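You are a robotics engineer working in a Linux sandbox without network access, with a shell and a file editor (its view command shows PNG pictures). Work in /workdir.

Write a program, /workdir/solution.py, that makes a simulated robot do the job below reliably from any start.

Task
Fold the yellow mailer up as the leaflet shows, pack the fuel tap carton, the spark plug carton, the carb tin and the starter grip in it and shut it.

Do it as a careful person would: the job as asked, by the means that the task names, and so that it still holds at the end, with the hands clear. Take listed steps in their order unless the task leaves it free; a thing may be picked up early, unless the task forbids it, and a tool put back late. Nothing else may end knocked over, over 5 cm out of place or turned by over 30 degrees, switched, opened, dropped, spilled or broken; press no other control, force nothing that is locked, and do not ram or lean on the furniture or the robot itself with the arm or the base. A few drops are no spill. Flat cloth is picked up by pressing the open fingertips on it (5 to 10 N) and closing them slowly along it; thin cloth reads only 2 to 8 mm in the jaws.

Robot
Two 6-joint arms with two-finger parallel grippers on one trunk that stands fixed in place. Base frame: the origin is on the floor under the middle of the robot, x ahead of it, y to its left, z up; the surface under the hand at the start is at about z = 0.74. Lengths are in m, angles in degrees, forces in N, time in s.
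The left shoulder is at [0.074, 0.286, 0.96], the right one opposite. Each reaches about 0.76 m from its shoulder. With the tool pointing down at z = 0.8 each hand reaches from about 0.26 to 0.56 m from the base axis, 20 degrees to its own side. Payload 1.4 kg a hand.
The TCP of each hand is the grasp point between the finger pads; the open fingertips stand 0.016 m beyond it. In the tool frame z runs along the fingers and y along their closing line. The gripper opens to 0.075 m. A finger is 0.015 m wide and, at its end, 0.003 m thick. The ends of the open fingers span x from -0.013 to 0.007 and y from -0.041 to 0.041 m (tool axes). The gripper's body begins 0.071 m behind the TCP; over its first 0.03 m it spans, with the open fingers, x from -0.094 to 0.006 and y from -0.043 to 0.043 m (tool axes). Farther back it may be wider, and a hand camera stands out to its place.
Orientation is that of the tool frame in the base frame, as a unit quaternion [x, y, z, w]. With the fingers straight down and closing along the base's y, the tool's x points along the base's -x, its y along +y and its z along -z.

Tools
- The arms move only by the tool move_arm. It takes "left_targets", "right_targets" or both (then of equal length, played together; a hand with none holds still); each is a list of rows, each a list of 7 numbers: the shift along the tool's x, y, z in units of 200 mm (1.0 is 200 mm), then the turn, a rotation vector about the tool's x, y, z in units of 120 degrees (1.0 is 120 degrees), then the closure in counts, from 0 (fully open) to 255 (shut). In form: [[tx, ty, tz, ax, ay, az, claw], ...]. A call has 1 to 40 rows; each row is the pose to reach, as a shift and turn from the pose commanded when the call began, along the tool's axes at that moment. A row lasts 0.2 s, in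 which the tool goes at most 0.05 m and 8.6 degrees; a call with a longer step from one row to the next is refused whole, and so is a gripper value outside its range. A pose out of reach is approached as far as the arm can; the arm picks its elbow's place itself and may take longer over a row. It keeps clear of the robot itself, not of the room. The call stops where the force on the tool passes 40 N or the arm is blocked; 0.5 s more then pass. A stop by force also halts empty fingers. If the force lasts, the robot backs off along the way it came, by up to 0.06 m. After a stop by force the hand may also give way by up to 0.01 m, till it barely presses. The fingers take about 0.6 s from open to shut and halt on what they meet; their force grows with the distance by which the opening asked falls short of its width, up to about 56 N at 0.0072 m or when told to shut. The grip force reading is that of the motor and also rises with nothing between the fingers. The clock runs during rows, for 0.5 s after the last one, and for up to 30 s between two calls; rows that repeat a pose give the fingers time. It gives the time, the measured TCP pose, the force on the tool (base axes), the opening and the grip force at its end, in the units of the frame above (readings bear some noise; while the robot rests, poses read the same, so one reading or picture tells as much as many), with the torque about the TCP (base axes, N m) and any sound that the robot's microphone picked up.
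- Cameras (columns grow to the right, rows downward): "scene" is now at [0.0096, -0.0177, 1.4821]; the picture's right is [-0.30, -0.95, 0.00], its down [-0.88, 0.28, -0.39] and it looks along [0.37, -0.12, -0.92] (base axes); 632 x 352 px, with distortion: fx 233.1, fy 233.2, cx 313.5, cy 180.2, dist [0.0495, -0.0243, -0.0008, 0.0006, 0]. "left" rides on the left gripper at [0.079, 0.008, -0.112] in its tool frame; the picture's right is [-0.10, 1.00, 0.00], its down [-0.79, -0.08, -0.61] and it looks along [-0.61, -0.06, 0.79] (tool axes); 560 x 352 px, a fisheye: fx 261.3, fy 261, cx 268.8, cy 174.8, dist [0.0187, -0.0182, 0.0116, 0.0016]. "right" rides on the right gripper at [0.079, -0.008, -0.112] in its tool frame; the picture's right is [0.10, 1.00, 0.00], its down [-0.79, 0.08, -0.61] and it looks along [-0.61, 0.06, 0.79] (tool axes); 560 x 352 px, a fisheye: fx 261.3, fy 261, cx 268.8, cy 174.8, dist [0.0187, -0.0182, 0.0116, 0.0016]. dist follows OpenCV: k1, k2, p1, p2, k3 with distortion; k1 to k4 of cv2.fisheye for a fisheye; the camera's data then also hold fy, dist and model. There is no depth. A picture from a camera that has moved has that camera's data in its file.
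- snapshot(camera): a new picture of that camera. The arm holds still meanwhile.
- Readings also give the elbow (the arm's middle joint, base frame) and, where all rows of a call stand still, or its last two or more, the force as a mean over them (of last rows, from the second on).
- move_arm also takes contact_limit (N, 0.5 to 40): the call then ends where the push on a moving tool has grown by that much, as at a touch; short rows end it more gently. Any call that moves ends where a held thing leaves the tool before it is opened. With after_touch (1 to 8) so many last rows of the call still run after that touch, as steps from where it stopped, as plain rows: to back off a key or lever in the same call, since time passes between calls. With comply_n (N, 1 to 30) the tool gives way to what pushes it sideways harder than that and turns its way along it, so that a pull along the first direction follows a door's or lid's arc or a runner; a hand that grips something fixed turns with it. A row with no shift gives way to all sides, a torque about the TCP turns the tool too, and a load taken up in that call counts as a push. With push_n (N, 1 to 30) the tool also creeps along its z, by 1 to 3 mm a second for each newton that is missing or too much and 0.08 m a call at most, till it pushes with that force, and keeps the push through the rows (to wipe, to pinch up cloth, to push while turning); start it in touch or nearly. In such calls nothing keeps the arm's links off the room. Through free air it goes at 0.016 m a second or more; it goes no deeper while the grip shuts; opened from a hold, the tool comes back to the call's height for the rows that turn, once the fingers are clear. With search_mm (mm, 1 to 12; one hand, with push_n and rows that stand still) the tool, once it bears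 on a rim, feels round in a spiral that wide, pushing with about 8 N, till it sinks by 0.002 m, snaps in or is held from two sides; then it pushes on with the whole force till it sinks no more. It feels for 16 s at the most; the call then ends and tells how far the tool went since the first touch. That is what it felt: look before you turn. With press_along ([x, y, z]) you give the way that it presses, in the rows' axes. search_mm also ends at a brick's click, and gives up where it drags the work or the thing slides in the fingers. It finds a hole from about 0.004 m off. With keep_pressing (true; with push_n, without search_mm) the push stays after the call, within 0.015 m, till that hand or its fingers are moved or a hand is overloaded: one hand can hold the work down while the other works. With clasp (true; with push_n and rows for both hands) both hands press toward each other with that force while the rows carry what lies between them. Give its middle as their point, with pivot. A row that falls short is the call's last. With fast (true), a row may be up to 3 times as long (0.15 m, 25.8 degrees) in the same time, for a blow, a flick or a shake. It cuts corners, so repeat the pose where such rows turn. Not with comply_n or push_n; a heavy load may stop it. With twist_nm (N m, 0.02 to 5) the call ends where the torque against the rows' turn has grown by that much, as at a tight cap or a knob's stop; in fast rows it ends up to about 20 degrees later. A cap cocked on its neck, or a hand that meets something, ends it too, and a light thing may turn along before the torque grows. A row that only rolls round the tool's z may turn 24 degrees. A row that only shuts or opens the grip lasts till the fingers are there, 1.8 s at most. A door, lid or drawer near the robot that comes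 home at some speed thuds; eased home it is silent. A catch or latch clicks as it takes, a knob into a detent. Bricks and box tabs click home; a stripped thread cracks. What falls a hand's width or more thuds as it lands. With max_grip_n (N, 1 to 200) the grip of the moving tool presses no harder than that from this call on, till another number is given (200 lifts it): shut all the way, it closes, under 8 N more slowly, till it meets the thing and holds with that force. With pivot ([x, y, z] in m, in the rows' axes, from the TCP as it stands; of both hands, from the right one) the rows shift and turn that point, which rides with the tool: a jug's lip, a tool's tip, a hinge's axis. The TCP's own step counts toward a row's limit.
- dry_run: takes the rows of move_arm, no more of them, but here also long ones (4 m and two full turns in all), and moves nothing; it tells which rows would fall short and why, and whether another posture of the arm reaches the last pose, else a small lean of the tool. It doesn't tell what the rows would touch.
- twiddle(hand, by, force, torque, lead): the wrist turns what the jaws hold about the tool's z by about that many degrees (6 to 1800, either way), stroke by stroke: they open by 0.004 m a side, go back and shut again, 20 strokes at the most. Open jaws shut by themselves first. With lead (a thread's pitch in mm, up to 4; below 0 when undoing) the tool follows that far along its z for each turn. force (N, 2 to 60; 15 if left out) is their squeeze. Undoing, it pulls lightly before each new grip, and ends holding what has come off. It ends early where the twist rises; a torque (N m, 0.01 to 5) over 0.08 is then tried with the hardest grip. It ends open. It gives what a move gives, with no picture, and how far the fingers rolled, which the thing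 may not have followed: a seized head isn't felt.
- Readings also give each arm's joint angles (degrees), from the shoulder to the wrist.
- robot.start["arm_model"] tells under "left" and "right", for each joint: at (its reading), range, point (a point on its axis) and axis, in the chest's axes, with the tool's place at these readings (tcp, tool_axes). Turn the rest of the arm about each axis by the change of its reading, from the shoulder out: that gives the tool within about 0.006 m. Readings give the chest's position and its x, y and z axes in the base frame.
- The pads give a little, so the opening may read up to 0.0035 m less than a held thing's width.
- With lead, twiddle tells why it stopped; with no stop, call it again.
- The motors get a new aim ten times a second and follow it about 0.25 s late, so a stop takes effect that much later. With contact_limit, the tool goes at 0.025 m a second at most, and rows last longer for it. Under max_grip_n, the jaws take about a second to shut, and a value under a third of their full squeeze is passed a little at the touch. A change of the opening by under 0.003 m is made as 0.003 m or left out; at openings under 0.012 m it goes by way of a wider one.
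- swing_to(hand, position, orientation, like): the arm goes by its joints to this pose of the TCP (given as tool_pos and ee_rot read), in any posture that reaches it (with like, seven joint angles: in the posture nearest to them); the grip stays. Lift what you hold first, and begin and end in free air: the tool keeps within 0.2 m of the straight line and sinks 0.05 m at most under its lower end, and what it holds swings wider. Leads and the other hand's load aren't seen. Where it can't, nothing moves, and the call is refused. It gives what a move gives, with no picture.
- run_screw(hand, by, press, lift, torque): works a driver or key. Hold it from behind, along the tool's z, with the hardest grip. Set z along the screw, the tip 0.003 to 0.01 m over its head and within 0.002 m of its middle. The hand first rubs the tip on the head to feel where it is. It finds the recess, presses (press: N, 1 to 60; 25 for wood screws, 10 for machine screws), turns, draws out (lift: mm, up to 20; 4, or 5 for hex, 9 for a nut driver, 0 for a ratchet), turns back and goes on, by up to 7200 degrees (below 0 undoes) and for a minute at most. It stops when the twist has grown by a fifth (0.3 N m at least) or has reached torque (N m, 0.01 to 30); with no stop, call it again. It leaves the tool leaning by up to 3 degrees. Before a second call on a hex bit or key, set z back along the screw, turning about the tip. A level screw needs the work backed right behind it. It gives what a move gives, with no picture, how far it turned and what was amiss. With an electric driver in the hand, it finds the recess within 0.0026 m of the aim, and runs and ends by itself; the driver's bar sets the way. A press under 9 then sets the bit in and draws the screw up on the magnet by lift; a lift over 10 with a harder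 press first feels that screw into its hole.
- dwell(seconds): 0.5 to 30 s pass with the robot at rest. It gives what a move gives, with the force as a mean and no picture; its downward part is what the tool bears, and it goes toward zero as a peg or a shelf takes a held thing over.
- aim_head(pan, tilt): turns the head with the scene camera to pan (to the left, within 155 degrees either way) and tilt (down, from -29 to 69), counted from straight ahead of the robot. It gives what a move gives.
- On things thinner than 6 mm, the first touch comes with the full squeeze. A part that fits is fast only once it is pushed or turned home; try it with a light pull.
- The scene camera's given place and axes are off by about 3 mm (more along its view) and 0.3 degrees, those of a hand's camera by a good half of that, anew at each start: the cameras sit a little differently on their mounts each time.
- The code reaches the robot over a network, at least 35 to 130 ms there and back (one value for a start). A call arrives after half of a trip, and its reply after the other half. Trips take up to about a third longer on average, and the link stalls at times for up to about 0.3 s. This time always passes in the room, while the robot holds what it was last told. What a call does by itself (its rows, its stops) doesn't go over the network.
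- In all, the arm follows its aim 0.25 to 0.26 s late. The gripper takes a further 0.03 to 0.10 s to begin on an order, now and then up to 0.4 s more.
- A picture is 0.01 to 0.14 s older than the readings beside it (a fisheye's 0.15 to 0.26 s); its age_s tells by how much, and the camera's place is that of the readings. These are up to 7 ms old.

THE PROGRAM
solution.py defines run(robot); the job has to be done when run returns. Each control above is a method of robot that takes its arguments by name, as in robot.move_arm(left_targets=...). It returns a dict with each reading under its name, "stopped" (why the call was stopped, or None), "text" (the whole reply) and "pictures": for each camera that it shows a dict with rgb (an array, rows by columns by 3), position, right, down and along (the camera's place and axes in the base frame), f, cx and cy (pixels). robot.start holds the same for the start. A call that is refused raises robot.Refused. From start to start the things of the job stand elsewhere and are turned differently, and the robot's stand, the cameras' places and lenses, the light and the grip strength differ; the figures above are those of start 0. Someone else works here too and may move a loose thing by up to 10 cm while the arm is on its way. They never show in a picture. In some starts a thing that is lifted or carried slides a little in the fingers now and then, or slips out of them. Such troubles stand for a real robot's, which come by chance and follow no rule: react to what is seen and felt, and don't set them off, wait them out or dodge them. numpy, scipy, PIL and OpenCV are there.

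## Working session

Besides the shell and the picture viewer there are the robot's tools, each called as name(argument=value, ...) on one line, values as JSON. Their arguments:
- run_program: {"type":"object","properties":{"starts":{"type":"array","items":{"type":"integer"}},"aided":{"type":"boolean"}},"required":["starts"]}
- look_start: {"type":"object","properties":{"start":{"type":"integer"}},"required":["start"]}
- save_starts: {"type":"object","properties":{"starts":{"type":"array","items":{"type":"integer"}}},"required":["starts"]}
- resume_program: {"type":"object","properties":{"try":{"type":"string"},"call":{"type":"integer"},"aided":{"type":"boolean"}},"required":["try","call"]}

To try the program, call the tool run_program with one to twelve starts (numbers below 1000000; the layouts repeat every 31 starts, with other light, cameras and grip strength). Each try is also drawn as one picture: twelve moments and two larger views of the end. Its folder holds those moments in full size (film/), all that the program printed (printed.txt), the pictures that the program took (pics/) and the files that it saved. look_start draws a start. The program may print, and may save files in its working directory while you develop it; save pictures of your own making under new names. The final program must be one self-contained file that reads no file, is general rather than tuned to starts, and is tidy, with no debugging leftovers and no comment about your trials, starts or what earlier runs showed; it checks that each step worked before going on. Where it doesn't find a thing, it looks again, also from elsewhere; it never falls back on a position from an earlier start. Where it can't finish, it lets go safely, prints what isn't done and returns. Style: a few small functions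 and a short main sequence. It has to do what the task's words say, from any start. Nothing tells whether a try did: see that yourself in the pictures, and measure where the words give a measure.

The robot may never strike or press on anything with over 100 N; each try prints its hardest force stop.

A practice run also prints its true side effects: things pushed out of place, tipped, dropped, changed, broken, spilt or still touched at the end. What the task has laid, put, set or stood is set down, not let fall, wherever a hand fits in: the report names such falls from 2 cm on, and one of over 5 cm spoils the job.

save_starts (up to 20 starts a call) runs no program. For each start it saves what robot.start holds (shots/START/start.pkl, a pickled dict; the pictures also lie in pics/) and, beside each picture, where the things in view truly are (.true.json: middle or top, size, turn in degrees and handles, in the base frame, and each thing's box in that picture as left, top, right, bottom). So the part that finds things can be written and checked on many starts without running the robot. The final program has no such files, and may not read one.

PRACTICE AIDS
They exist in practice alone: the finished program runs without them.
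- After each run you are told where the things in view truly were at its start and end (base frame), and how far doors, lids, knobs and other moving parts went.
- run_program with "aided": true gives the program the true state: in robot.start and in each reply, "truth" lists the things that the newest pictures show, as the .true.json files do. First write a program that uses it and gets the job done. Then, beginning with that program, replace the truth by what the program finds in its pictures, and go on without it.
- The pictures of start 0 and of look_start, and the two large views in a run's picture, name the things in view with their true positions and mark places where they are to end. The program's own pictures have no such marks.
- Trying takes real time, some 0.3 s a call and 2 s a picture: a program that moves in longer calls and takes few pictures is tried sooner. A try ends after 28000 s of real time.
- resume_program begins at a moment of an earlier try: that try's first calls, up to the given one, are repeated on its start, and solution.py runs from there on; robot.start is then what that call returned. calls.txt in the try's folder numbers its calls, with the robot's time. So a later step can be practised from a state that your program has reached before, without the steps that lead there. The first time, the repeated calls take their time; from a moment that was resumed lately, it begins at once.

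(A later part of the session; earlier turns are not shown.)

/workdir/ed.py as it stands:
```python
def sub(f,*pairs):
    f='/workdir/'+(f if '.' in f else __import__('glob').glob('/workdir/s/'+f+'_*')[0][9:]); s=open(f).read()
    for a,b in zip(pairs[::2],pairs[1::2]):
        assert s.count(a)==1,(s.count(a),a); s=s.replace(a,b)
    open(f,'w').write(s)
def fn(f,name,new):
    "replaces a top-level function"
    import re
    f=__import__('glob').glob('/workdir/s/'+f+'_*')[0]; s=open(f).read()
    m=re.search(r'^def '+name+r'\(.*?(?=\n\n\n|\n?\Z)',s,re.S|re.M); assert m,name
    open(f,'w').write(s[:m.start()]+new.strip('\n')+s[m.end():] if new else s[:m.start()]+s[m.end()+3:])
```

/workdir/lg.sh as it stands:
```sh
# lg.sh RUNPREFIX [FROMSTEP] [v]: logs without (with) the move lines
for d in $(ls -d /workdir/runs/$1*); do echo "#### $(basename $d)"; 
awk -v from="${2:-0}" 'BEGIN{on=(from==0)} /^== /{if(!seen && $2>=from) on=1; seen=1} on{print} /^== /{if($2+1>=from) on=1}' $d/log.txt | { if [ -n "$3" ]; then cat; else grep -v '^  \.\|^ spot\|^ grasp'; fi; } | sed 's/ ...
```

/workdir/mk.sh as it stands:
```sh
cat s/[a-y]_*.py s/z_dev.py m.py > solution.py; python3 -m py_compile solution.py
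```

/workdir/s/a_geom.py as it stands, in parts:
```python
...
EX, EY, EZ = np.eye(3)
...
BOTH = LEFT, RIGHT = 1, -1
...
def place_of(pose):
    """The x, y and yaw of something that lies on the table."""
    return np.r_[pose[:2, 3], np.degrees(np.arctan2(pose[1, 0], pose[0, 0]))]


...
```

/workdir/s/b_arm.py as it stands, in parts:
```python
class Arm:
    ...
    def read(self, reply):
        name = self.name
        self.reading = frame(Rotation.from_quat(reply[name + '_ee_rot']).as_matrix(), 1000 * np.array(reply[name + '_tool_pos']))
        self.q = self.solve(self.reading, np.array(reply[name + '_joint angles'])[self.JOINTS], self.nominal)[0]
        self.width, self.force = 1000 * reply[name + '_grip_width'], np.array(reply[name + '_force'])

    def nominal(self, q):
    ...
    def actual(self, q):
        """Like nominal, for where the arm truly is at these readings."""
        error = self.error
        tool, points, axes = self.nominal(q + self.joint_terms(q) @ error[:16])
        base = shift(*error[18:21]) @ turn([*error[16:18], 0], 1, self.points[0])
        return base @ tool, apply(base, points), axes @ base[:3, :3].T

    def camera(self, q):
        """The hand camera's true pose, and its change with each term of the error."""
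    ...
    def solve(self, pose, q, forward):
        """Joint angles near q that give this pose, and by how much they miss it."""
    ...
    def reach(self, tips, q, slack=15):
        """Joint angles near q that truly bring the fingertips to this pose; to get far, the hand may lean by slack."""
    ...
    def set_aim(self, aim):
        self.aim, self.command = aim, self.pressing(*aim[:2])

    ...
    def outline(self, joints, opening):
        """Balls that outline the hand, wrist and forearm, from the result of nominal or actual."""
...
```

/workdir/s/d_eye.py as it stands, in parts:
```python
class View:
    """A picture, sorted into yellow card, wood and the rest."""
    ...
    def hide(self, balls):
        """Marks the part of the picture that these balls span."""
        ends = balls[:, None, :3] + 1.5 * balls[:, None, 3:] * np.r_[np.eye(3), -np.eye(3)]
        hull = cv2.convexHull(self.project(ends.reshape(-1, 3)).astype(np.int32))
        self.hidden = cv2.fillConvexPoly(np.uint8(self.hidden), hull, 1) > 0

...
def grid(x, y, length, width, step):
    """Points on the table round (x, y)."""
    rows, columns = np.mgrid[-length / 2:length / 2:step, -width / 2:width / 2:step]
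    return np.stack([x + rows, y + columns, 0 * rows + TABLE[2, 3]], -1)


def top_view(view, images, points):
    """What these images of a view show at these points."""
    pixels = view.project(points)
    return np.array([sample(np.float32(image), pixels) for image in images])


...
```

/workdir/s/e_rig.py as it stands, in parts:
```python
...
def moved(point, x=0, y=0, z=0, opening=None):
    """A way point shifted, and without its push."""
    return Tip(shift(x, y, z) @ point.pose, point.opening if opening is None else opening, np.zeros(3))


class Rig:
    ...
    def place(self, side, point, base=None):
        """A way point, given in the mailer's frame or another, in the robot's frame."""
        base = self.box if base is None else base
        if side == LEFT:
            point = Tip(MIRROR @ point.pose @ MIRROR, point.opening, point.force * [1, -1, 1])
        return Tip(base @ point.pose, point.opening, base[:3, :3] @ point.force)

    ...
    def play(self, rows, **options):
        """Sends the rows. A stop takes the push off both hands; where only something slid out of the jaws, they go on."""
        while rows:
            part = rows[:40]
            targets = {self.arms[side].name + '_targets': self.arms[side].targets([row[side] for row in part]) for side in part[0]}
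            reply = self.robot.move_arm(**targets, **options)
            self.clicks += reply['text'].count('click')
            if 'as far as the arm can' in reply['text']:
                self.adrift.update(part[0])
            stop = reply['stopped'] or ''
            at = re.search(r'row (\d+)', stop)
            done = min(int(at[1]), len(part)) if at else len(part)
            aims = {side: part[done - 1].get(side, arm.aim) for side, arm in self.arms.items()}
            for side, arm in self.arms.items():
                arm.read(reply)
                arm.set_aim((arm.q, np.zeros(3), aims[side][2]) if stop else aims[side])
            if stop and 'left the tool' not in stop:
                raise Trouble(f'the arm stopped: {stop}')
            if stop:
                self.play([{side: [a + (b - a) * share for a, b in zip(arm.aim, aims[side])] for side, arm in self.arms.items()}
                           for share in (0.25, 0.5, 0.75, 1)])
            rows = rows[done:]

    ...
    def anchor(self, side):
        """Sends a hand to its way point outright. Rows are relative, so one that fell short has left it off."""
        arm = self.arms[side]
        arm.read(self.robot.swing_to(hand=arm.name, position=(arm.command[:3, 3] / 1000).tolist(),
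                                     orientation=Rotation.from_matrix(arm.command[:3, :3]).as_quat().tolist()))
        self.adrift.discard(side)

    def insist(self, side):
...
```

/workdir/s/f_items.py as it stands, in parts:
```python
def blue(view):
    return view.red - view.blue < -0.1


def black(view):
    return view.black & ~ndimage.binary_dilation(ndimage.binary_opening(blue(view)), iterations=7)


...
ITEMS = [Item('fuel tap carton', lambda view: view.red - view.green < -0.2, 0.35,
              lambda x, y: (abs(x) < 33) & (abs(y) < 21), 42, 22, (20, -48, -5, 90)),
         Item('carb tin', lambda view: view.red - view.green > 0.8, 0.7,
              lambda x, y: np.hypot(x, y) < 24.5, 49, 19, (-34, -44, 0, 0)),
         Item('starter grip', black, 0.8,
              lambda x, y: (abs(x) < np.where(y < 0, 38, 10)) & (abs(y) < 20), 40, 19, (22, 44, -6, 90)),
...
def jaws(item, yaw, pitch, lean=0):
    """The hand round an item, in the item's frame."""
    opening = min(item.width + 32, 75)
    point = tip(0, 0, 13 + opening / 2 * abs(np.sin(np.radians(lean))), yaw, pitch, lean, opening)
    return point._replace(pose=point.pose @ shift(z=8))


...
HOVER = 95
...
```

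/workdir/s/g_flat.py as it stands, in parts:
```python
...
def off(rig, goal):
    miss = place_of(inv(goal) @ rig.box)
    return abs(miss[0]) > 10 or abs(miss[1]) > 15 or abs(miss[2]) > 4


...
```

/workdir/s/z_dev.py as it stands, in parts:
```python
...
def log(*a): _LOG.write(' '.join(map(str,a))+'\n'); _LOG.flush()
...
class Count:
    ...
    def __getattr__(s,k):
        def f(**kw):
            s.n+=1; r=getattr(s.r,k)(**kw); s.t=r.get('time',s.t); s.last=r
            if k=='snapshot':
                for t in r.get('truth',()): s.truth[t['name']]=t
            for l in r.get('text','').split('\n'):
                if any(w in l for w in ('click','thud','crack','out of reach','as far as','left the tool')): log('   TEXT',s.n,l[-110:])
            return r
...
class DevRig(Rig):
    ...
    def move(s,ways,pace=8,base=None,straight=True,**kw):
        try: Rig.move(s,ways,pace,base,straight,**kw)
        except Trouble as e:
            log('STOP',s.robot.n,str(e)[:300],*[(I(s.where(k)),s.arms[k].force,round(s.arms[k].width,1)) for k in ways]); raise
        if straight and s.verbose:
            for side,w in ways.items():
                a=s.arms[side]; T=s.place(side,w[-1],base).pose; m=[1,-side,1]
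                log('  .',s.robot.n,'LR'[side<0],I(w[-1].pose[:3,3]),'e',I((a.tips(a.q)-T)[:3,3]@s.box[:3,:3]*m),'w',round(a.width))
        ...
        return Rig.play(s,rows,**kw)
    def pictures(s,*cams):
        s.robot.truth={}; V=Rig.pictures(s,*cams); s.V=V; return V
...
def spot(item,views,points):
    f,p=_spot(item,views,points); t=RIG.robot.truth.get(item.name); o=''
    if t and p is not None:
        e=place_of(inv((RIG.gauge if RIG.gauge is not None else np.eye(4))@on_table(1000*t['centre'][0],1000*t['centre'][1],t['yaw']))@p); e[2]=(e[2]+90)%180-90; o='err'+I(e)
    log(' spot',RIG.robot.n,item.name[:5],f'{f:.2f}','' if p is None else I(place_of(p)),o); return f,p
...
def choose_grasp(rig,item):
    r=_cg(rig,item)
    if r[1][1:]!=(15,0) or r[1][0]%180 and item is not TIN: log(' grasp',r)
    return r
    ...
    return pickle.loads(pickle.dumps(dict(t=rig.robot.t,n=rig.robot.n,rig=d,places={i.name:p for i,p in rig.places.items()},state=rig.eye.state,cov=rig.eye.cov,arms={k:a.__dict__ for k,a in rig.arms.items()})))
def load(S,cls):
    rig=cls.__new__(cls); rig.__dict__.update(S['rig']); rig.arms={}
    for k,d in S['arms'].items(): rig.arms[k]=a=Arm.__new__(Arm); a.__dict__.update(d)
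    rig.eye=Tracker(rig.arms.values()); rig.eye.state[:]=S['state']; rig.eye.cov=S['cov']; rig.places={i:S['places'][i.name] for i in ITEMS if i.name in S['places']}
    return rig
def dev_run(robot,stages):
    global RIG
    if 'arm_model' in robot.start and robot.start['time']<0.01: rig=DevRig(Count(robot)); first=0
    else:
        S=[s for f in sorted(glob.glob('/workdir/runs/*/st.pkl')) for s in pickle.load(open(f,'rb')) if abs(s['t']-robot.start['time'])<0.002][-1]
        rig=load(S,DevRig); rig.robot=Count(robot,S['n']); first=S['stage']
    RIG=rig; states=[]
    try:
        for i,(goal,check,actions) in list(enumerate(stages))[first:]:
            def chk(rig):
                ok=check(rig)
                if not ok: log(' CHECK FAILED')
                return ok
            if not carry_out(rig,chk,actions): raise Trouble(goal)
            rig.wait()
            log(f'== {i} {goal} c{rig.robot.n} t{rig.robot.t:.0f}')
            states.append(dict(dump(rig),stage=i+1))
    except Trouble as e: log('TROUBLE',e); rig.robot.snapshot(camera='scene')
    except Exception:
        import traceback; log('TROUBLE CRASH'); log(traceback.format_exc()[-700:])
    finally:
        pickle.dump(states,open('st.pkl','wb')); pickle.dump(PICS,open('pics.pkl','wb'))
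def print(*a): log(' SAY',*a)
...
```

```bash
cd /workdir; sh lg.sh 06[45] 2
```

```text
#### 065_start1
 look2 c121 [383 -23 5] | look3 c134 [383 -22 5] LBe=11/12 | look4 c149 [385 -23 5] front=33/31 LBe=18/19 | == 2 c150 t250
 TEXT 158 stopped in row 4 (left hand): the held thing left the tool | look5 c166 [373 -33 8] back=23/24 lid=-0 LBe=20/20 | == 3 c167 t296
 look6 c178 [315 -33 7] | look7 c197 [319 -37 3] back=62/61 lid=0/1 LBe=15/15 Lw=3/5 | == 4 c198 t369
 look8 c218 [318 -37 4] back=86/87 lid=5/3 LBe=10/-8 RBe=-10/-13 | == 5 c219 t446
 look9 c230 [411 -10 0] back=81 | look10 c237 [423 -6 -1] front=71/87 | look11 c247 [419 -5 0] front=74/88 back=77/76 LBe=90 | == 6 c248 t521
 look12 c257 [421 -5 -1] front=71/88 LFe=90/103 | == 7 c258 t551
 look13 c267 [418 -10 -3] front=100/92 LFe=90/103 | look14 c277 [418 -9 -2] front=101/92 back=71/69 LFe=91/103 RBe=97 | == 8 c278 t607
 look15 c287 [418 -9 -3] front=102/92 LFe=91/103 RFe=90/105 | == 9 c288 t637
 look16 c295 [429 -3 -1] front=100/91 tuck=0 LFe=91/103 RFe=90/101 Ro=17/15 Rt=16/10 Ri=2/10 Rw=0 | look17 c302 [431 -6 -1] err[3 -2 0] front=99/91 back=71/70 LFe=91/103 RFe=91/101 Ro=47 Rt=-31 Ri=26/1 | == 10 c303 t669
 TEXT 315 heard: click, click | look18 c324 [420 1 1] front=93/90 back=89/88 LFe=92/98 RFe=85/90 RBe=88 Ro=91/90 Rt=70/79 Ri=123/100 | == 11 c325 t727
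 look19 c337 [423 0 0] lid=-8/-8 RFe=83 RBe=83 Rt=71/78 Ri=123/101 | == 12 c338 t756
 look20 c347 [433 -16 -2] LBe=99 Lo=15/15 Lt=12/10 Li=3/9 Rt=70/78 Ri=121/103 |STOP 350 the arm stopped: stopped in row 10 (left hand): the force on the tool passed its limit at 40 N ('[-14 -93 78]', ([-0.1, 0.3, 1.8]), 35.3) | SAY the arm stopped: stopped in row 10 (left hand): the force on the tool passed its limit at 40 N | look21 c357 [432 -15 -3] mis0.14 LFe=93/98 LBe=100/95 Lo=21/49 Lt=14/15 Li=4/1 Rt=72/77 Ri=122/102 |STOP 362 the arm stopped: stopped in row 21 (left hand): the force on the tool passed its limit at 40 N ('[-26 -233 6]', ([1. , 1.1, 0.7]), 0.0) | SAY the arm stopped: stopped in row 21 (left hand): the force on the tool passed its limit at 40 N | look22 c369 [432 -19 -3] err[1 -3 0] LFe=93/98 LBe=101/94 Lo=41/47 Li=9/1 Rt=71/77 Ri=123/102 Rw=-4/1 | look23 c378 [435 -22 -3] err[3 -1 0] LFe=93/98 LBe=102 Lo=47/47 Lt=14/15 Li=2/1 Rt=71/77 Ri=120/103 | look24 c392 [437 -14 -4] front=87/89 back=91/89 LFe=93/100 LBe=101/87 Lo=38/40 Lt=82/44 Li=-15/23 Ri=121/102 | CHECK FAILED | TROUBLE roll wall in
#### 065_start17
#### 065_start20
 look2 c121 [357 -13 -1] | look3 c134 [357 -12 -1] LBe=13/13 | look4 c149 [358 -15 -1] front=29/28 LBe=36/33 | == 2 c150 t243
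 TEXT 158 stopped in row 4 (left hand): the held thing left the tool | look5 c166 [350 -23 1] back=24/24 lid=-1 LBe=35/33 | == 3 c167 t289
 look6 c178 [315 -23 1] | TEXT 180 as far as the arm can: row 30 (row 30: the arm would meet the robot's body; short by 0.008 m and 2.0 degrees) | look7 c198 [319 -26 -2] back=55/55 lid=4/4 LBe=27/25 Lw=5/5 | == 4 c199 t361
 look8 c219 [319 -26 -2] back=86/87 lid=6/5 LBe=24/-4 RBe=-7/-9 | == 5 c220 t439
 look9 c231 [409 -7 -1] back=81 LBe=22 | look10 c238 [424 -4 -2] front=73/88 | look11 c248 [424 -4 -1] front=70/88 back=70/70 LBe=98 | == 6 c249 t515
 look12 c258 [424 -3 -1] front=68/88 LFe=90/103 | == 7 c259 t545
 look13 c268 [419 -7 -3] front=105/92 LFe=91/103 LBe=97/90 Lw=7/5 | look14 c278 [419 -8 -3] front=107/92 back=65/65 LFe=91/103 LBe=97/90 RBe=90 | == 8 c279 t601
 look15 c288 [419 -8 -3] front=106/92 LFe=91/103 LBe=97/90 RFe=90/105 RBe=95 | == 9 c289 t630
 look16 c296 [429 -1 -1] front=111/91 tuck=1 LFe=91/103 LBe=98/90 RFe=89/101 Ro=21/16 Rt=-19/9 Ri=27/8 | look17 c303 [431 -3 -1] front=107/91 back=66/66 LFe=90/103 LBe=98/90 RFe=91/101 RBe=98 Ro=42 Rt=-14/1 Ri=21/1 | == 10 c304 t661
 TEXT 312 stopped in row 13 (right hand): the held thing left the tool | TEXT 314 stopped in row 3 (right hand): the held thing left the tool | TEXT 316 stopped in row 3 (right hand): the held thing left the tool | TEXT 317 heard: click, click | look18 c329 [428 0 0] front=90/90 back=88/88 LFe=91/96 LBe=97/90 RFe=84/90 RBe=89 Ro=91/90 Rt=71/82 Ri=123/98 | == 11 c330 t726
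 look19 c342 [430 4 -1] lid=-10/-10 LBe=97/90 RFe=81 RBe=82 Rt=72/82 Ri=123/97 | == 12 c343 t754
 look20 c352 [436 -3 -2] tuck=3 LBe=98 Lo=18/17 Lt=-10/8 Li=23/8 Rt=70/83 Ri=120/98 | TEXT 356 stopped in row 6 (left hand): the held thing left the tool | TEXT 357 heard: click, click | look21 c367 [438 -2 -2] front=87/90 back=89/89 LFe=87/90 LBe=95/90 Lo=87/90 Lt=75/80 Li=116/99 Rt=72/82 Ri=122/97 | == 13 c368 t816
 look22 c377 [414 1 0] LFe=81 Lt=75/81 Li=116/98 Rt=72/82 Ri=123/97 | == 14 c396 t870
 == 15 c415 t902
 == 16 c434 t934
 == 17 c453 t967
 look23 c463 [413 2 0] mis0.09 lid=-6/-9 tuck=47/56 LBe=81/90 Lt=75/81 Li=116/98 Lw=-1/4 RBe=81/90 Rt=72/83 Ri=122/97 Rw=-4/1 | == 18 c464 t1003
 look24 c474 [415 3 0] mis0.08 lid=-3 tuck=50/56 LBe=80 Lt=75/81 Li=116/98 Lw=56/53 RBe=81 Rt=72/83 Ri=122/97 Rw=58/51 | == 19 c475 t1034
 look25 c480 [415 6 0] mis0.12 lid=-1/-7 tuck=52 Lt=74/81 Li=116/98 Rt=69/83 Ri=120/98 | look26 c490 [415 4 -1] mis0.09 back=84 lid=6 tuck=51/55 Lt=75/81 Li=116/98 Lw=111/98 Rt=71/83 Ri=122/97 | == 20 c491 t1074
 look27 c496 [415 3 -1] mis0.08 back=84/90 lid=6/-9 tuck=50 Lt=75/82 Li=116/99 Lw=111/98 Rt=71/83 Ri=122/97 Rw=57/51 | look28 c506 [418 7 1] mis0.08 back=85 lid=2 tuck=52/55 Lt=75/82 Li=119/98 Lw=104/98 Rt=71/83 Ri=123/97 Rw=49/43 | CHECK FAILED | look29 c511 [418 6 0] back=86/90 lid=2/-6 Lt=73/82 Li=118/98 Lw=103/98 Rt=71/83 Ri=124/97 Rw=50 | look30 c521 [421 9 1] mis0.11 back=87 lid=-1 Lt=75/82 Li=121/97 Lw=103/98 Rt=71/83 Ri=123/97 Rw=94/87 | == 21 c522 t1151
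 TEXT 532 stopped in row 2 (right hand): the held thing left the tool | TEXT 538 stopped in row 3 (right hand): the held thing left the tool | look31 c548 [427 -29 7] mis0.08 back=93 lid=38/40 tuck=67/65 LBe=84 Lt=72/83 Li=117/97 Lw=104/97 Rt=70/83 Ri=121/96 | CHECK FAILED | TEXT 566 stopped in row 10 (right hand): the held thing left the tool | look32 c574 [426 -40 11] mis0.08 lid=41 tuck=69/68 Lt=72/83 Li=116/96 Lw=105/94 Rt=70/83 Ri=121/96 | CHECK FAILED | look33 c599 [425 -40 11] lid=92/80 tuck=86/97 Lt=73/83 Li=115/96 Lw=105/94 Rt=69/83 Ri=122/96 | == 22 c600 t1328
```

View /workdir/runs/065_start20/film.png

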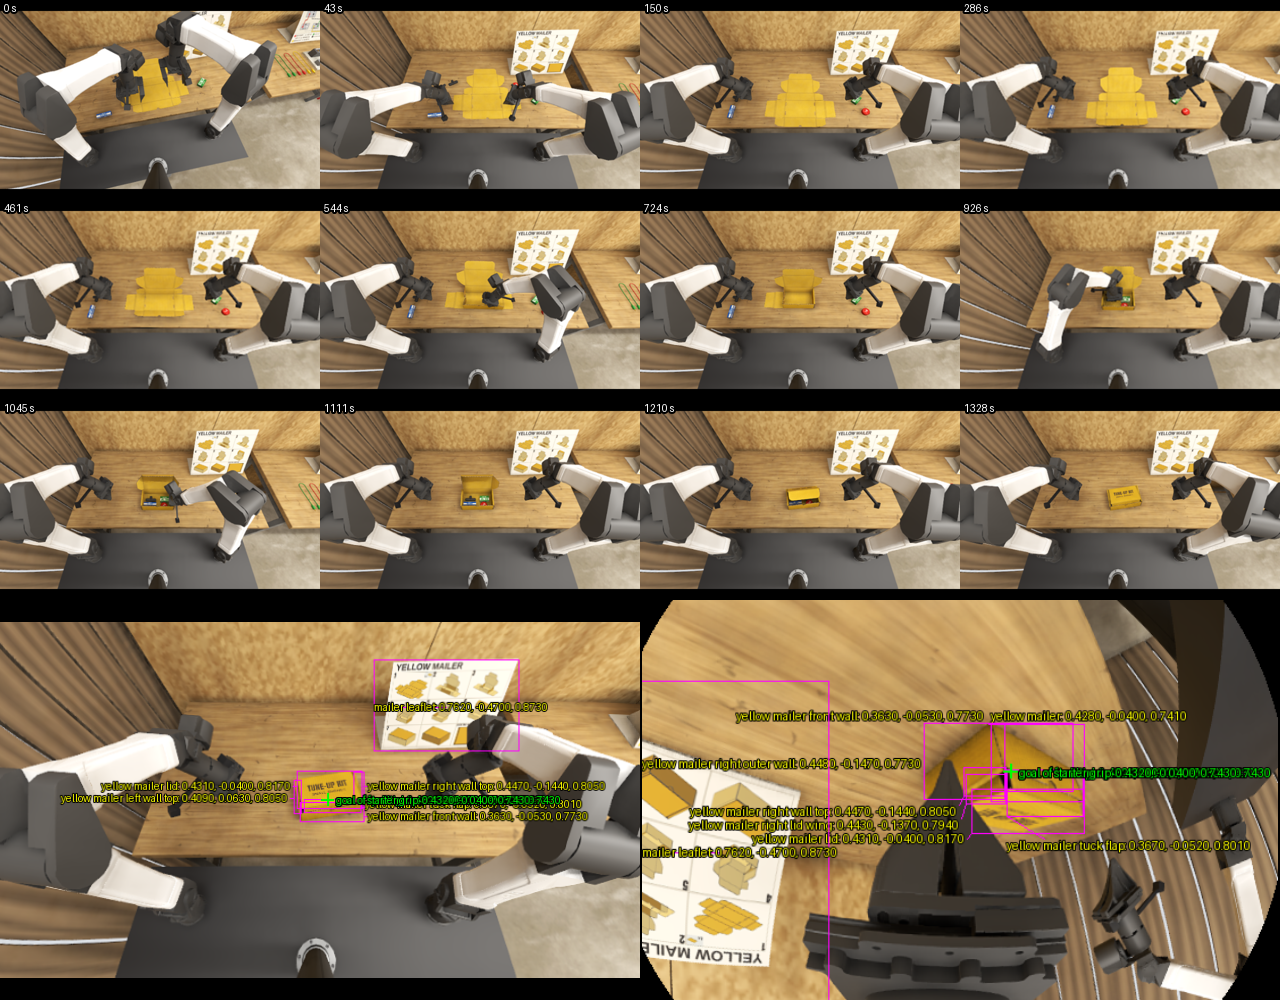

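```bash
cd /workdir; cat > lv.sh <<'E'
# lv.sh RUN STEP [maxchars]: all log lines of that step
sed -n "/^== $(($2-1)) /,/^== $2 /p" $(ls -d /workdir/runs/$1*|head -1)/log.txt | sed 's/; the commanded pose is now the measured one//; s/(the readings are from after the stop)//; s/array//; s/^  \. //; s/ e \[/e[/' | grep -v '^==' | tr -s ' ' | tr '\n' '|' | cut -c1-${3:-3000}; echo
E
sh lv.sh 065_start17 1; sh lv.sh 065_start20 22 2000; sh lv.sh 065_start1 13 900;  sh lv.sh 065_start20 13 900
```

```text
 grasp (1, (0, -15, 0))| spot 58 start 0.38 [231 315 -135] err[10 8 46]| grasp (1, (180, 0, 0))| near 59 [362 5 188]|60 L [0 0 5]e[2 0 0] w 72| near 61 [368 5 188]|62 L [0 0 5]e[0 -1 1] w 22|63 L [0 0 40]e[-1 -1 -1] w 22| near 63 [363 6 188]|64 L [0 0 7]e[0 0 1] w 72| near 64 [360 6 188]|65 L [211 -334 67]e[-1 0 1] w 72| grasp (1, (180, 0, 0))| spot 68 start 0.56 [242 329 -102] err[6 4 35]|70 L [-2 0 5]e[0 0 0] w 72|72 L [-2 0 5]e[-1 -1 1] w 19| TEXT 73 stopped in row 4 (left hand): the held thing left the tool|75 L [-2 0 40]e[0 -1 -1] w 0|76 L [-2 0 7]e[15 27 14] w 72|77 L [231 -334 67]e[-2 0 -1] w 72| spot 80 start 0.84 [223 361 69] err[2 -1 -1]| grasp (1, (0, -15, 0))| spot 83 start 0.65 [142 363 -90] err[27 -78 20]| SAY the starter grip could not be picked up|84 L [258 -369 183]e[0 0 -1] w 72|85 R [-146 1 198]e[0 0 -2] w 0| look1 c90 [398 -44 57] err[-1 0 0] mis0.01| SAY the starter grip is out of reach|91 L [219 -211 229]e[0 0 -1] w 0|92 R [-281 -112 229]e[0 1 -2] w 0| look2 c97 [398 -44 57] err[0 0 0] mis0.01| SAY the starter grip is out of reach|98 L [218 -210 229]e[-1 -1 -1] w 0|99 R [-282 -112 229]e[0 1 -2] w 0| look3 c104 [398 -44 57] err[0 0 0] mis0.01|TROUBLE make room|

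524 R [82 38 234]e[-1 3 3] w 68|525 R [-26 38 140]e[1 3 6] w 65|527 L [74 -40 1]e[1 0 -4] w 0|528 R [-22 38 136]e[-2 1 1] w 68|529 R [-21 38 130]e[1 0 4] w 66|530 R [-20 38 122]e[3 -1 4] w 54|531 R [-20 38 118]e[-1 0 6] w 42| TEXT 532 stopped in row 2 (right hand): the held thing left the tool|533 R [-20 38 114]e[-11 2 -1] w 37|534 R [-26 38 102]e[-9 2 -4] w 37|535 R [-31 38 88]e[-8 2 -3] w 38|536 R [-48 38 80]e[8 4 7] w 71|537 R [-54 38 73]e[17 6 23] w 71| TEXT 538 stopped in row 3 (right hand): the held thing left the tool|539 R [-57 38 62]e[22 14 25] w 69|540 R [-57 38 60]e[22 12 24] w 69|542 R [-57 38 132]e[1 -2 -5] w 69|543 L [84 -170 70]e[-3 0 -7] w 0| look31 c548 [427 -29 7] err[0 0 1] mis0.08 back=93 lid=38/40 tuck=67/65 LBe=84 Lt=72/83 Li=117/97 Lw=104/97 Rt=70/83 Ri=121/96| CHECK FAILED|550 R [-7 38 185]e[-2 -2 -3] w 68|551 R [-26 38 140]e[-1 -3 -5] w 68|553 L [74 -40 1]e[2 -4 -5] w 0|554 R [-22 38 136]e[-3 -5 -7] w 68|555 R [-21 38 130]e[0 -7 -5] w 65|556 R [-20 38 122]e[-2 -8 -6] w 54|557 R [-20 38 118]e[-6 -7 -5] w 41|558 R [-20 38 114]e[-9 -6 -7] w 36|559 R [-26 38 102]e[-9 -5 -9] w 37|560 R [-31 38 88]e[-9 -5 -6] w 38|561 R [-48 38 80]e[7 0 5] w 70|562 R [-54 38 73]e[11 2 12] w 70|563 R [-57 38 62]e[18 4 24] w 70|564 R [-57 38 60]e[16 5 23] w 71| TEXT 566 stopped in row 10 (right hand): the held thing left the tool|568 R [-57 38 132]e[1 0 -2] w 70|569 L [84 -170 70]e[-3 -2 -9] w 0| look32 c574 [426 -40 11] err[0 -1 0] mis0.08 lid=41 tuck=69/68 Lt=72/83 Li=116/96 Lw=105/94 Rt=70/83 Ri=121/96| CHECK FAILED|576 R [-11 38 178]e[-1 0 2] w 68|578 R [-26 38 140]e[0 -1 -2] w 68|580 L [74 -40 1]e[4 -5 -5] w 0|581 R [-22 38 136]e[0 -2 -1] w 68|582 R [-21 38 130]e[4 -3 2] w 65|583 R [-20 38 122]e[3 -4 1] w 54|584 R [-20 38 118]e[-1 -4 2] w 42|585 R [-20 38 114]e[-5 -4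 -3] w 36|586 R [-26 38 102]e[-7 -2 -6] w 38|587 R [-31 38 88]e[-6 -2 -4] w 39|588 R [-48 38 80]e[0 -2 0] w 70|589 R [-54 38 73]e[7 2 8] w 70|590 R [-57 38 62]e[8 2 12] w 70|591 R [-57 38 60]e[7 2 1

340 R [-8 -105 28]e[-7 -7 -1] w 9|342 R [-8 -108 28]e[-6 -6 0] w 9|343 L [-35 -228 3]e[-3 3 -1] w 0|344 L [-8 -214 45]e[-1 2 2] w 0|344 R [-8 -105 28]e[-6 -13 -1] w 9| look20 c347 [433 -16 -2] err[2 -2 0] mis0.03 LBe=99 Lo=15/15 Lt=12/10 Li=3/9 Rt=70/78 Ri=121/103|348 L [-8 -95 114]e[-7 4 5] w 0|349 L [-8 -84 62]e[-7 0 19] w 55|STOP 350 the arm stopped: stopped in row 10 (left hand): the force on the tool passed its limit at 40 N ('[-14 -93 78]', ([-0.1, 0.3, 1.8]), 35.3)| SAY the arm stopped: stopped in row 10 (left hand): the force on the tool passed its limit at 40 N |351 L [-37 -101 157]e[-1 0 -6] w 38|352 R [-38 -102 108]e[-2 0 -4] w 33| look21 c357 [432 -15 -3] err[1 -1 0] mis0.14 LFe=93/98 LBe=100/95 Lo=21/49 Lt=14/15 Li=4/1 Rt=72/77 Ri=122/102|359 R [-8 -105 28]e[-3 0 -1] w 9|361 R [-8 -108 28]e[-2 0 -1] w 9|STOP 362 the arm stopped: stopped in row 21 (left hand): the force on th

345 R [-8 -105 28]e[-2 1 -1] w 9|347 R [-8 -108 28]e[0 0 0] w 9|348 L [-35 -228 3]e[0 -2 -1] w 0|349 L [-8 -214 45]e[-3 2 -3] w 0|349 R [-8 -105 28]e[1 -5 -2] w 9| look20 c352 [436 -3 -2] err[1 -2 0] mis0.03 tuck=3 LBe=98 Lo=18/17 Lt=-10/8 Li=23/8 Rt=70/83 Ri=120/98|353 L [-8 -95 114]e[-3 1 -3] w 0|354 L [-8 -84 62]e[-12 -6 -13] w 55|355 L [-8 -99 23]e[-12 0 -2] w 24| TEXT 356 stopped in row 6 (left hand): the held thing left the tool| TEXT 357 heard: click, click|357 L [-8 -107 18]e[-8 -1 1] w 16|358 L [-8 -105 36]e[-2 -1 -5] w 30|359 L [-8 -105 36]e[-2 -1 -4] w 9|360 L [-8 -105 26]e[-4 -1 2] w 9|361 L [-8 -105 100]e[-2 0 -5] w 30|362 R [-8 -105 100]e[-4 0 -5] w 30| look21 c367 [438 -2 -2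] err[1 0 0] mis0.04 front=87/90 back=89/89 LFe=87/90 LBe=95/90 Lo=87/90 Lt=75/80 Li=116/99 Rt=72/82 Ri=122/97|
```

```bash
cd /workdir
for s in 1 20; do grep -E '^  \. [0-9]+ [LR] \[[-0-9]+ [-0-9]+ (6[0-9]|[7-9][0-9]|1[0-9][0-9])\]|TEXT.*(stopped|far)' runs/065_start$s/log.txt | awk '/TEXT/{printf " <%s> ",$2; next} $3=="R" && $2>130 {printf "%s:%s,%s,%s ",$2,$8,$9,$10}' | tr -d '[]' | cut -c1-1100; echo; echo; done; grep -n "stopped" runs/065_start1/calls.txt | head -3
```

```text
144:-1,-2,-3  <158> 161:-6,-4,-12 172:-7,-6,4 192:-6,-5,-5 213:-7,-5,3 224:-7,-7,-1 263:-5,-5,-4 273:-2,-4,2 283:-6,-4,1 296:-7,-1,-3 297:-5,-4,3 298:-3,-3,1 305:-2,-4,-3 307:-5,-3,1 309:-8,-2,-2 310:-11,-10,-7 316:-6,-4,-5 332:-6,-4,-5 352:-2,0,-4 364:0,-1,-2 387:-1,-1,-3 


144:-1,-1,-3  <158> 161:-5,-5,-11 172:-6,-7,-1  <180> 192:-2,-3,-1 214:0,-1,-1 225:0,-1,-2 264:-2,-1,-3 274:2,2,-2 284:-2,0,-2 297:-2,2,1 298:-1,1,1 299:-2,0,-2 306:2,-1,-1 308:-1,1,1 310:-4,1,0 311:-9,-7,-11  <312>  <314>  <316> 321:-1,0,-4 337:-2,0,-4  <356> 362:-4,0,-5 372:-3,-1,-5 387:-4,-1,-4 388:-2,0,-1 394:-3,0,-5 406:-4,1,-5 407:-2,0,0 413:-4,-1,-3 456:-3,1,-4 466:-2,3,0 467:-1,-2,0 469:-1,2,-2 485:-4,-1,-4 498:13,-14,2 500:-2,2,-4 513:6,-9,0 515:-3,2,-7 525:1,3,6 528:-2,1,1 529:1,0,4 530:3,-1,4 531:-1,0,6  <532> 533:-11,2,-1 534:-9,2,-4 535:-8,2,-3 536:8,4,7 537:17,6,23  <538> 539:22,14,25 540:22,12,24 542:1,-2,-5 550:-2,-2,-3 551:-1,-3,-5 554:-3,-5,-7 555:0,-7,-5 556:-2,-8,-6 557:-6,-7,-5 558:-9,-6,-7 559:-9,-5,-9 560:-9,-5,-6 561:7,0,5 562:11,2,12 563:18,4,24 564:16,5,23  <566> 568:1,0,-2 576:-1,0,2 578:0,-1,-2 581:0,-2,-1 582:4,-3,2 583:3,-4,1 584:-1,-4,2 585:-5,-4,-3 586:-7,-2,-6 587:-6,-2,-4 588:0,-2,0 589:7,2,8 590:8,2,12 591:7,2,12 593:-1,-1,-3 
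```

```bash
cd /workdir
cat > t.py <<'E'
from ed import *
sub('e',"""                arm.set_aim((arm.q, np.zeros(3), aims[side][2]) if stop else aims[side])
""","""                arm.set_aim((arm.q, np.zeros(3), aims[side][2]) if stop else aims[side])
            for side in BOTH if stop else ():
                self.anchor(side)
""",
'''Rows are relative, so one that fell short has left it off."""
        arm = self.arms[side]
        arm.read(self.robot.swing_to(hand=arm.name, position=(arm.command[:3, 3] / 1000).tolist(),
                                     orientation=Rotation.from_matrix(arm.command[:3, :3]).as_quat().tolist()))
        self.adrift.discard(side)
''','''Rows are relative, so a stop or a row that fell short leaves it off."""
        arm = self.arms[side]
        self.adrift.add(side)
        with suppress(self.robot.Refused):
            arm.read(self.robot.swing_to(hand=arm.name, position=(arm.command[:3, 3] / 1000).tolist(), like=arm.angles,
                                         orientation=Rotation.from_matrix(arm.command[:3, :3]).as_quat().tolist()))
            self.adrift.discard(side)
''')
sub('b',"""        self.q = self.solve(self.reading, np.array(reply[name + '_joint angles'])[self.JOINTS], self.nominal)[0]
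        self.width, self.force = 1000 * reply[name + '_grip_width'], np.array(reply[name + '_force'])
""","""        self.angles, self.width = list(reply[name + '_joint angles']), 1000 * reply[name + '_grip_width']
        self.q = self.solve(self.reading, np.array(self.angles)[self.JOINTS], self.nominal)[0]
""")
sub('z',"s.arms[k].force,","","s.n+=1; r=getattr(s.r,k)(**kw);","s.n+=1\n            try: r=getattr(s.r,k)(**kw)\n            except s.Refused as e: log('   REFUSED',k,str(e)[:150]); raise\n            if k=='swing_to': log('  . swing',s.n,round(r['time']-s.t,1),r['stopped'] or '')\n           ")
E
python3 t.py; cat > t.py <<'E'
import glob,pickle,os,json
src=''.join(open(f).read() for f in sorted(glob.glob('s/[a-y]*.py'))); z=open('s/z_dev.py').read(); exec(src+z[z.index('def load'):z.index('def dev_run')])
rig=load(pickle.load(open('runs/065_start17/st.pkl','rb'))[0],Rig); it=ITEMS[2]; side,g=choose_grasp(rig,it); a=rig.arms[side]
a.q=a.reach(rig.place(side,moved(jaws(it,*g),z=HOVER),rig.places[it]).pose,a.q)
f='runs/065_start17/pics/060_left'; pic=json.load(open(f+'.json')); print(pic.keys()); st=pickle.load(open('shots/17/start.pkl','rb'))
pic={**st['pictures']['left'],'rgb':cv2.imread(f+'.png')[...,::-1]}; v=View(pic); v.pose=a.camera(a.q)[0]; v.hide(a.outline(a.actual(a.q),72)[:14])
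x,y,_=place_of(rig.places[it]); G=grid(x,y,180,180,1.5); fit,p=spot(it,[v],G); print(fit,place_of(p),place_of(rig.places[it]))
T=top_view(v,[*pic['rgb'].transpose(2,0,1),v.black,black(v),v.warm,v.hidden,blue(v)],G+EZ*9.5)
cv2.imwrite('v/a.png',cv2.resize(np.hstack([np.clip(T[2::-1].transpose(1,2,0)*3,0,255)]+[np.dstack([t]*3)*255 for t in T[3:]]),None,fx=1.8,fy=1.8))
E
python3 t.py
```

```text
dict_keys(['position', 'right', 'down', 'along', 'f', 'cx', 'cy', 'fy', 'dist', 'model', 'age_s'])
0.3928267 [ 231.    317.75 -135.  ] [241.5 323.    0. ][ WARN:0@0.699] global loadsave.cpp:1063 imwrite_ Unsupported depth image for selected encoder is fallbacked to CV_8U.
```

View /workdir/v/a.png

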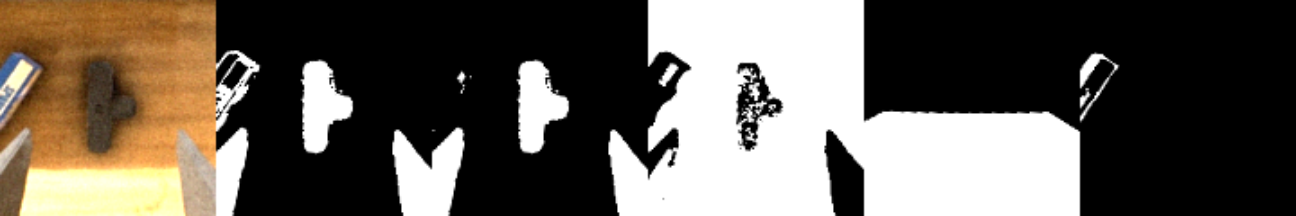

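```bash
cd /workdir; ls; wc -l s/*.py
```

```text
__pycache__
cal.pkl
cal1.py
cal2.py
cal3.py
cal4.py
cam.py
chk.py
crop.py
dry.py
ed.py
fitarm.py
guard.py
guard2.py
guardD.pkl
kin.py
lg.sh
lib0.py
lk.py
log.txt
lv.sh
m.py
m_059.py
m_fold.py
m_old_shut.py
m_walls.py
mk.sh
mont.py
opt.py
pics
runs
s
shots
solution.py
src
start0
t.py
t0.py
t1.py
t2.py
top.py
top2.py
up.py
v
vis.py
   77 s/a_geom.py
  135 s/b_arm.py
   42 s/c_box.py
  233 s/d_eye.py
  159 s/e_rig.py
  182 s/f_items.py
  264 s/g_flat.py
  206 s/h_walls.py
  111 s/i_shut.py
   60 s/j_main.py
  120 s/z_dev.py
 1589 total
```

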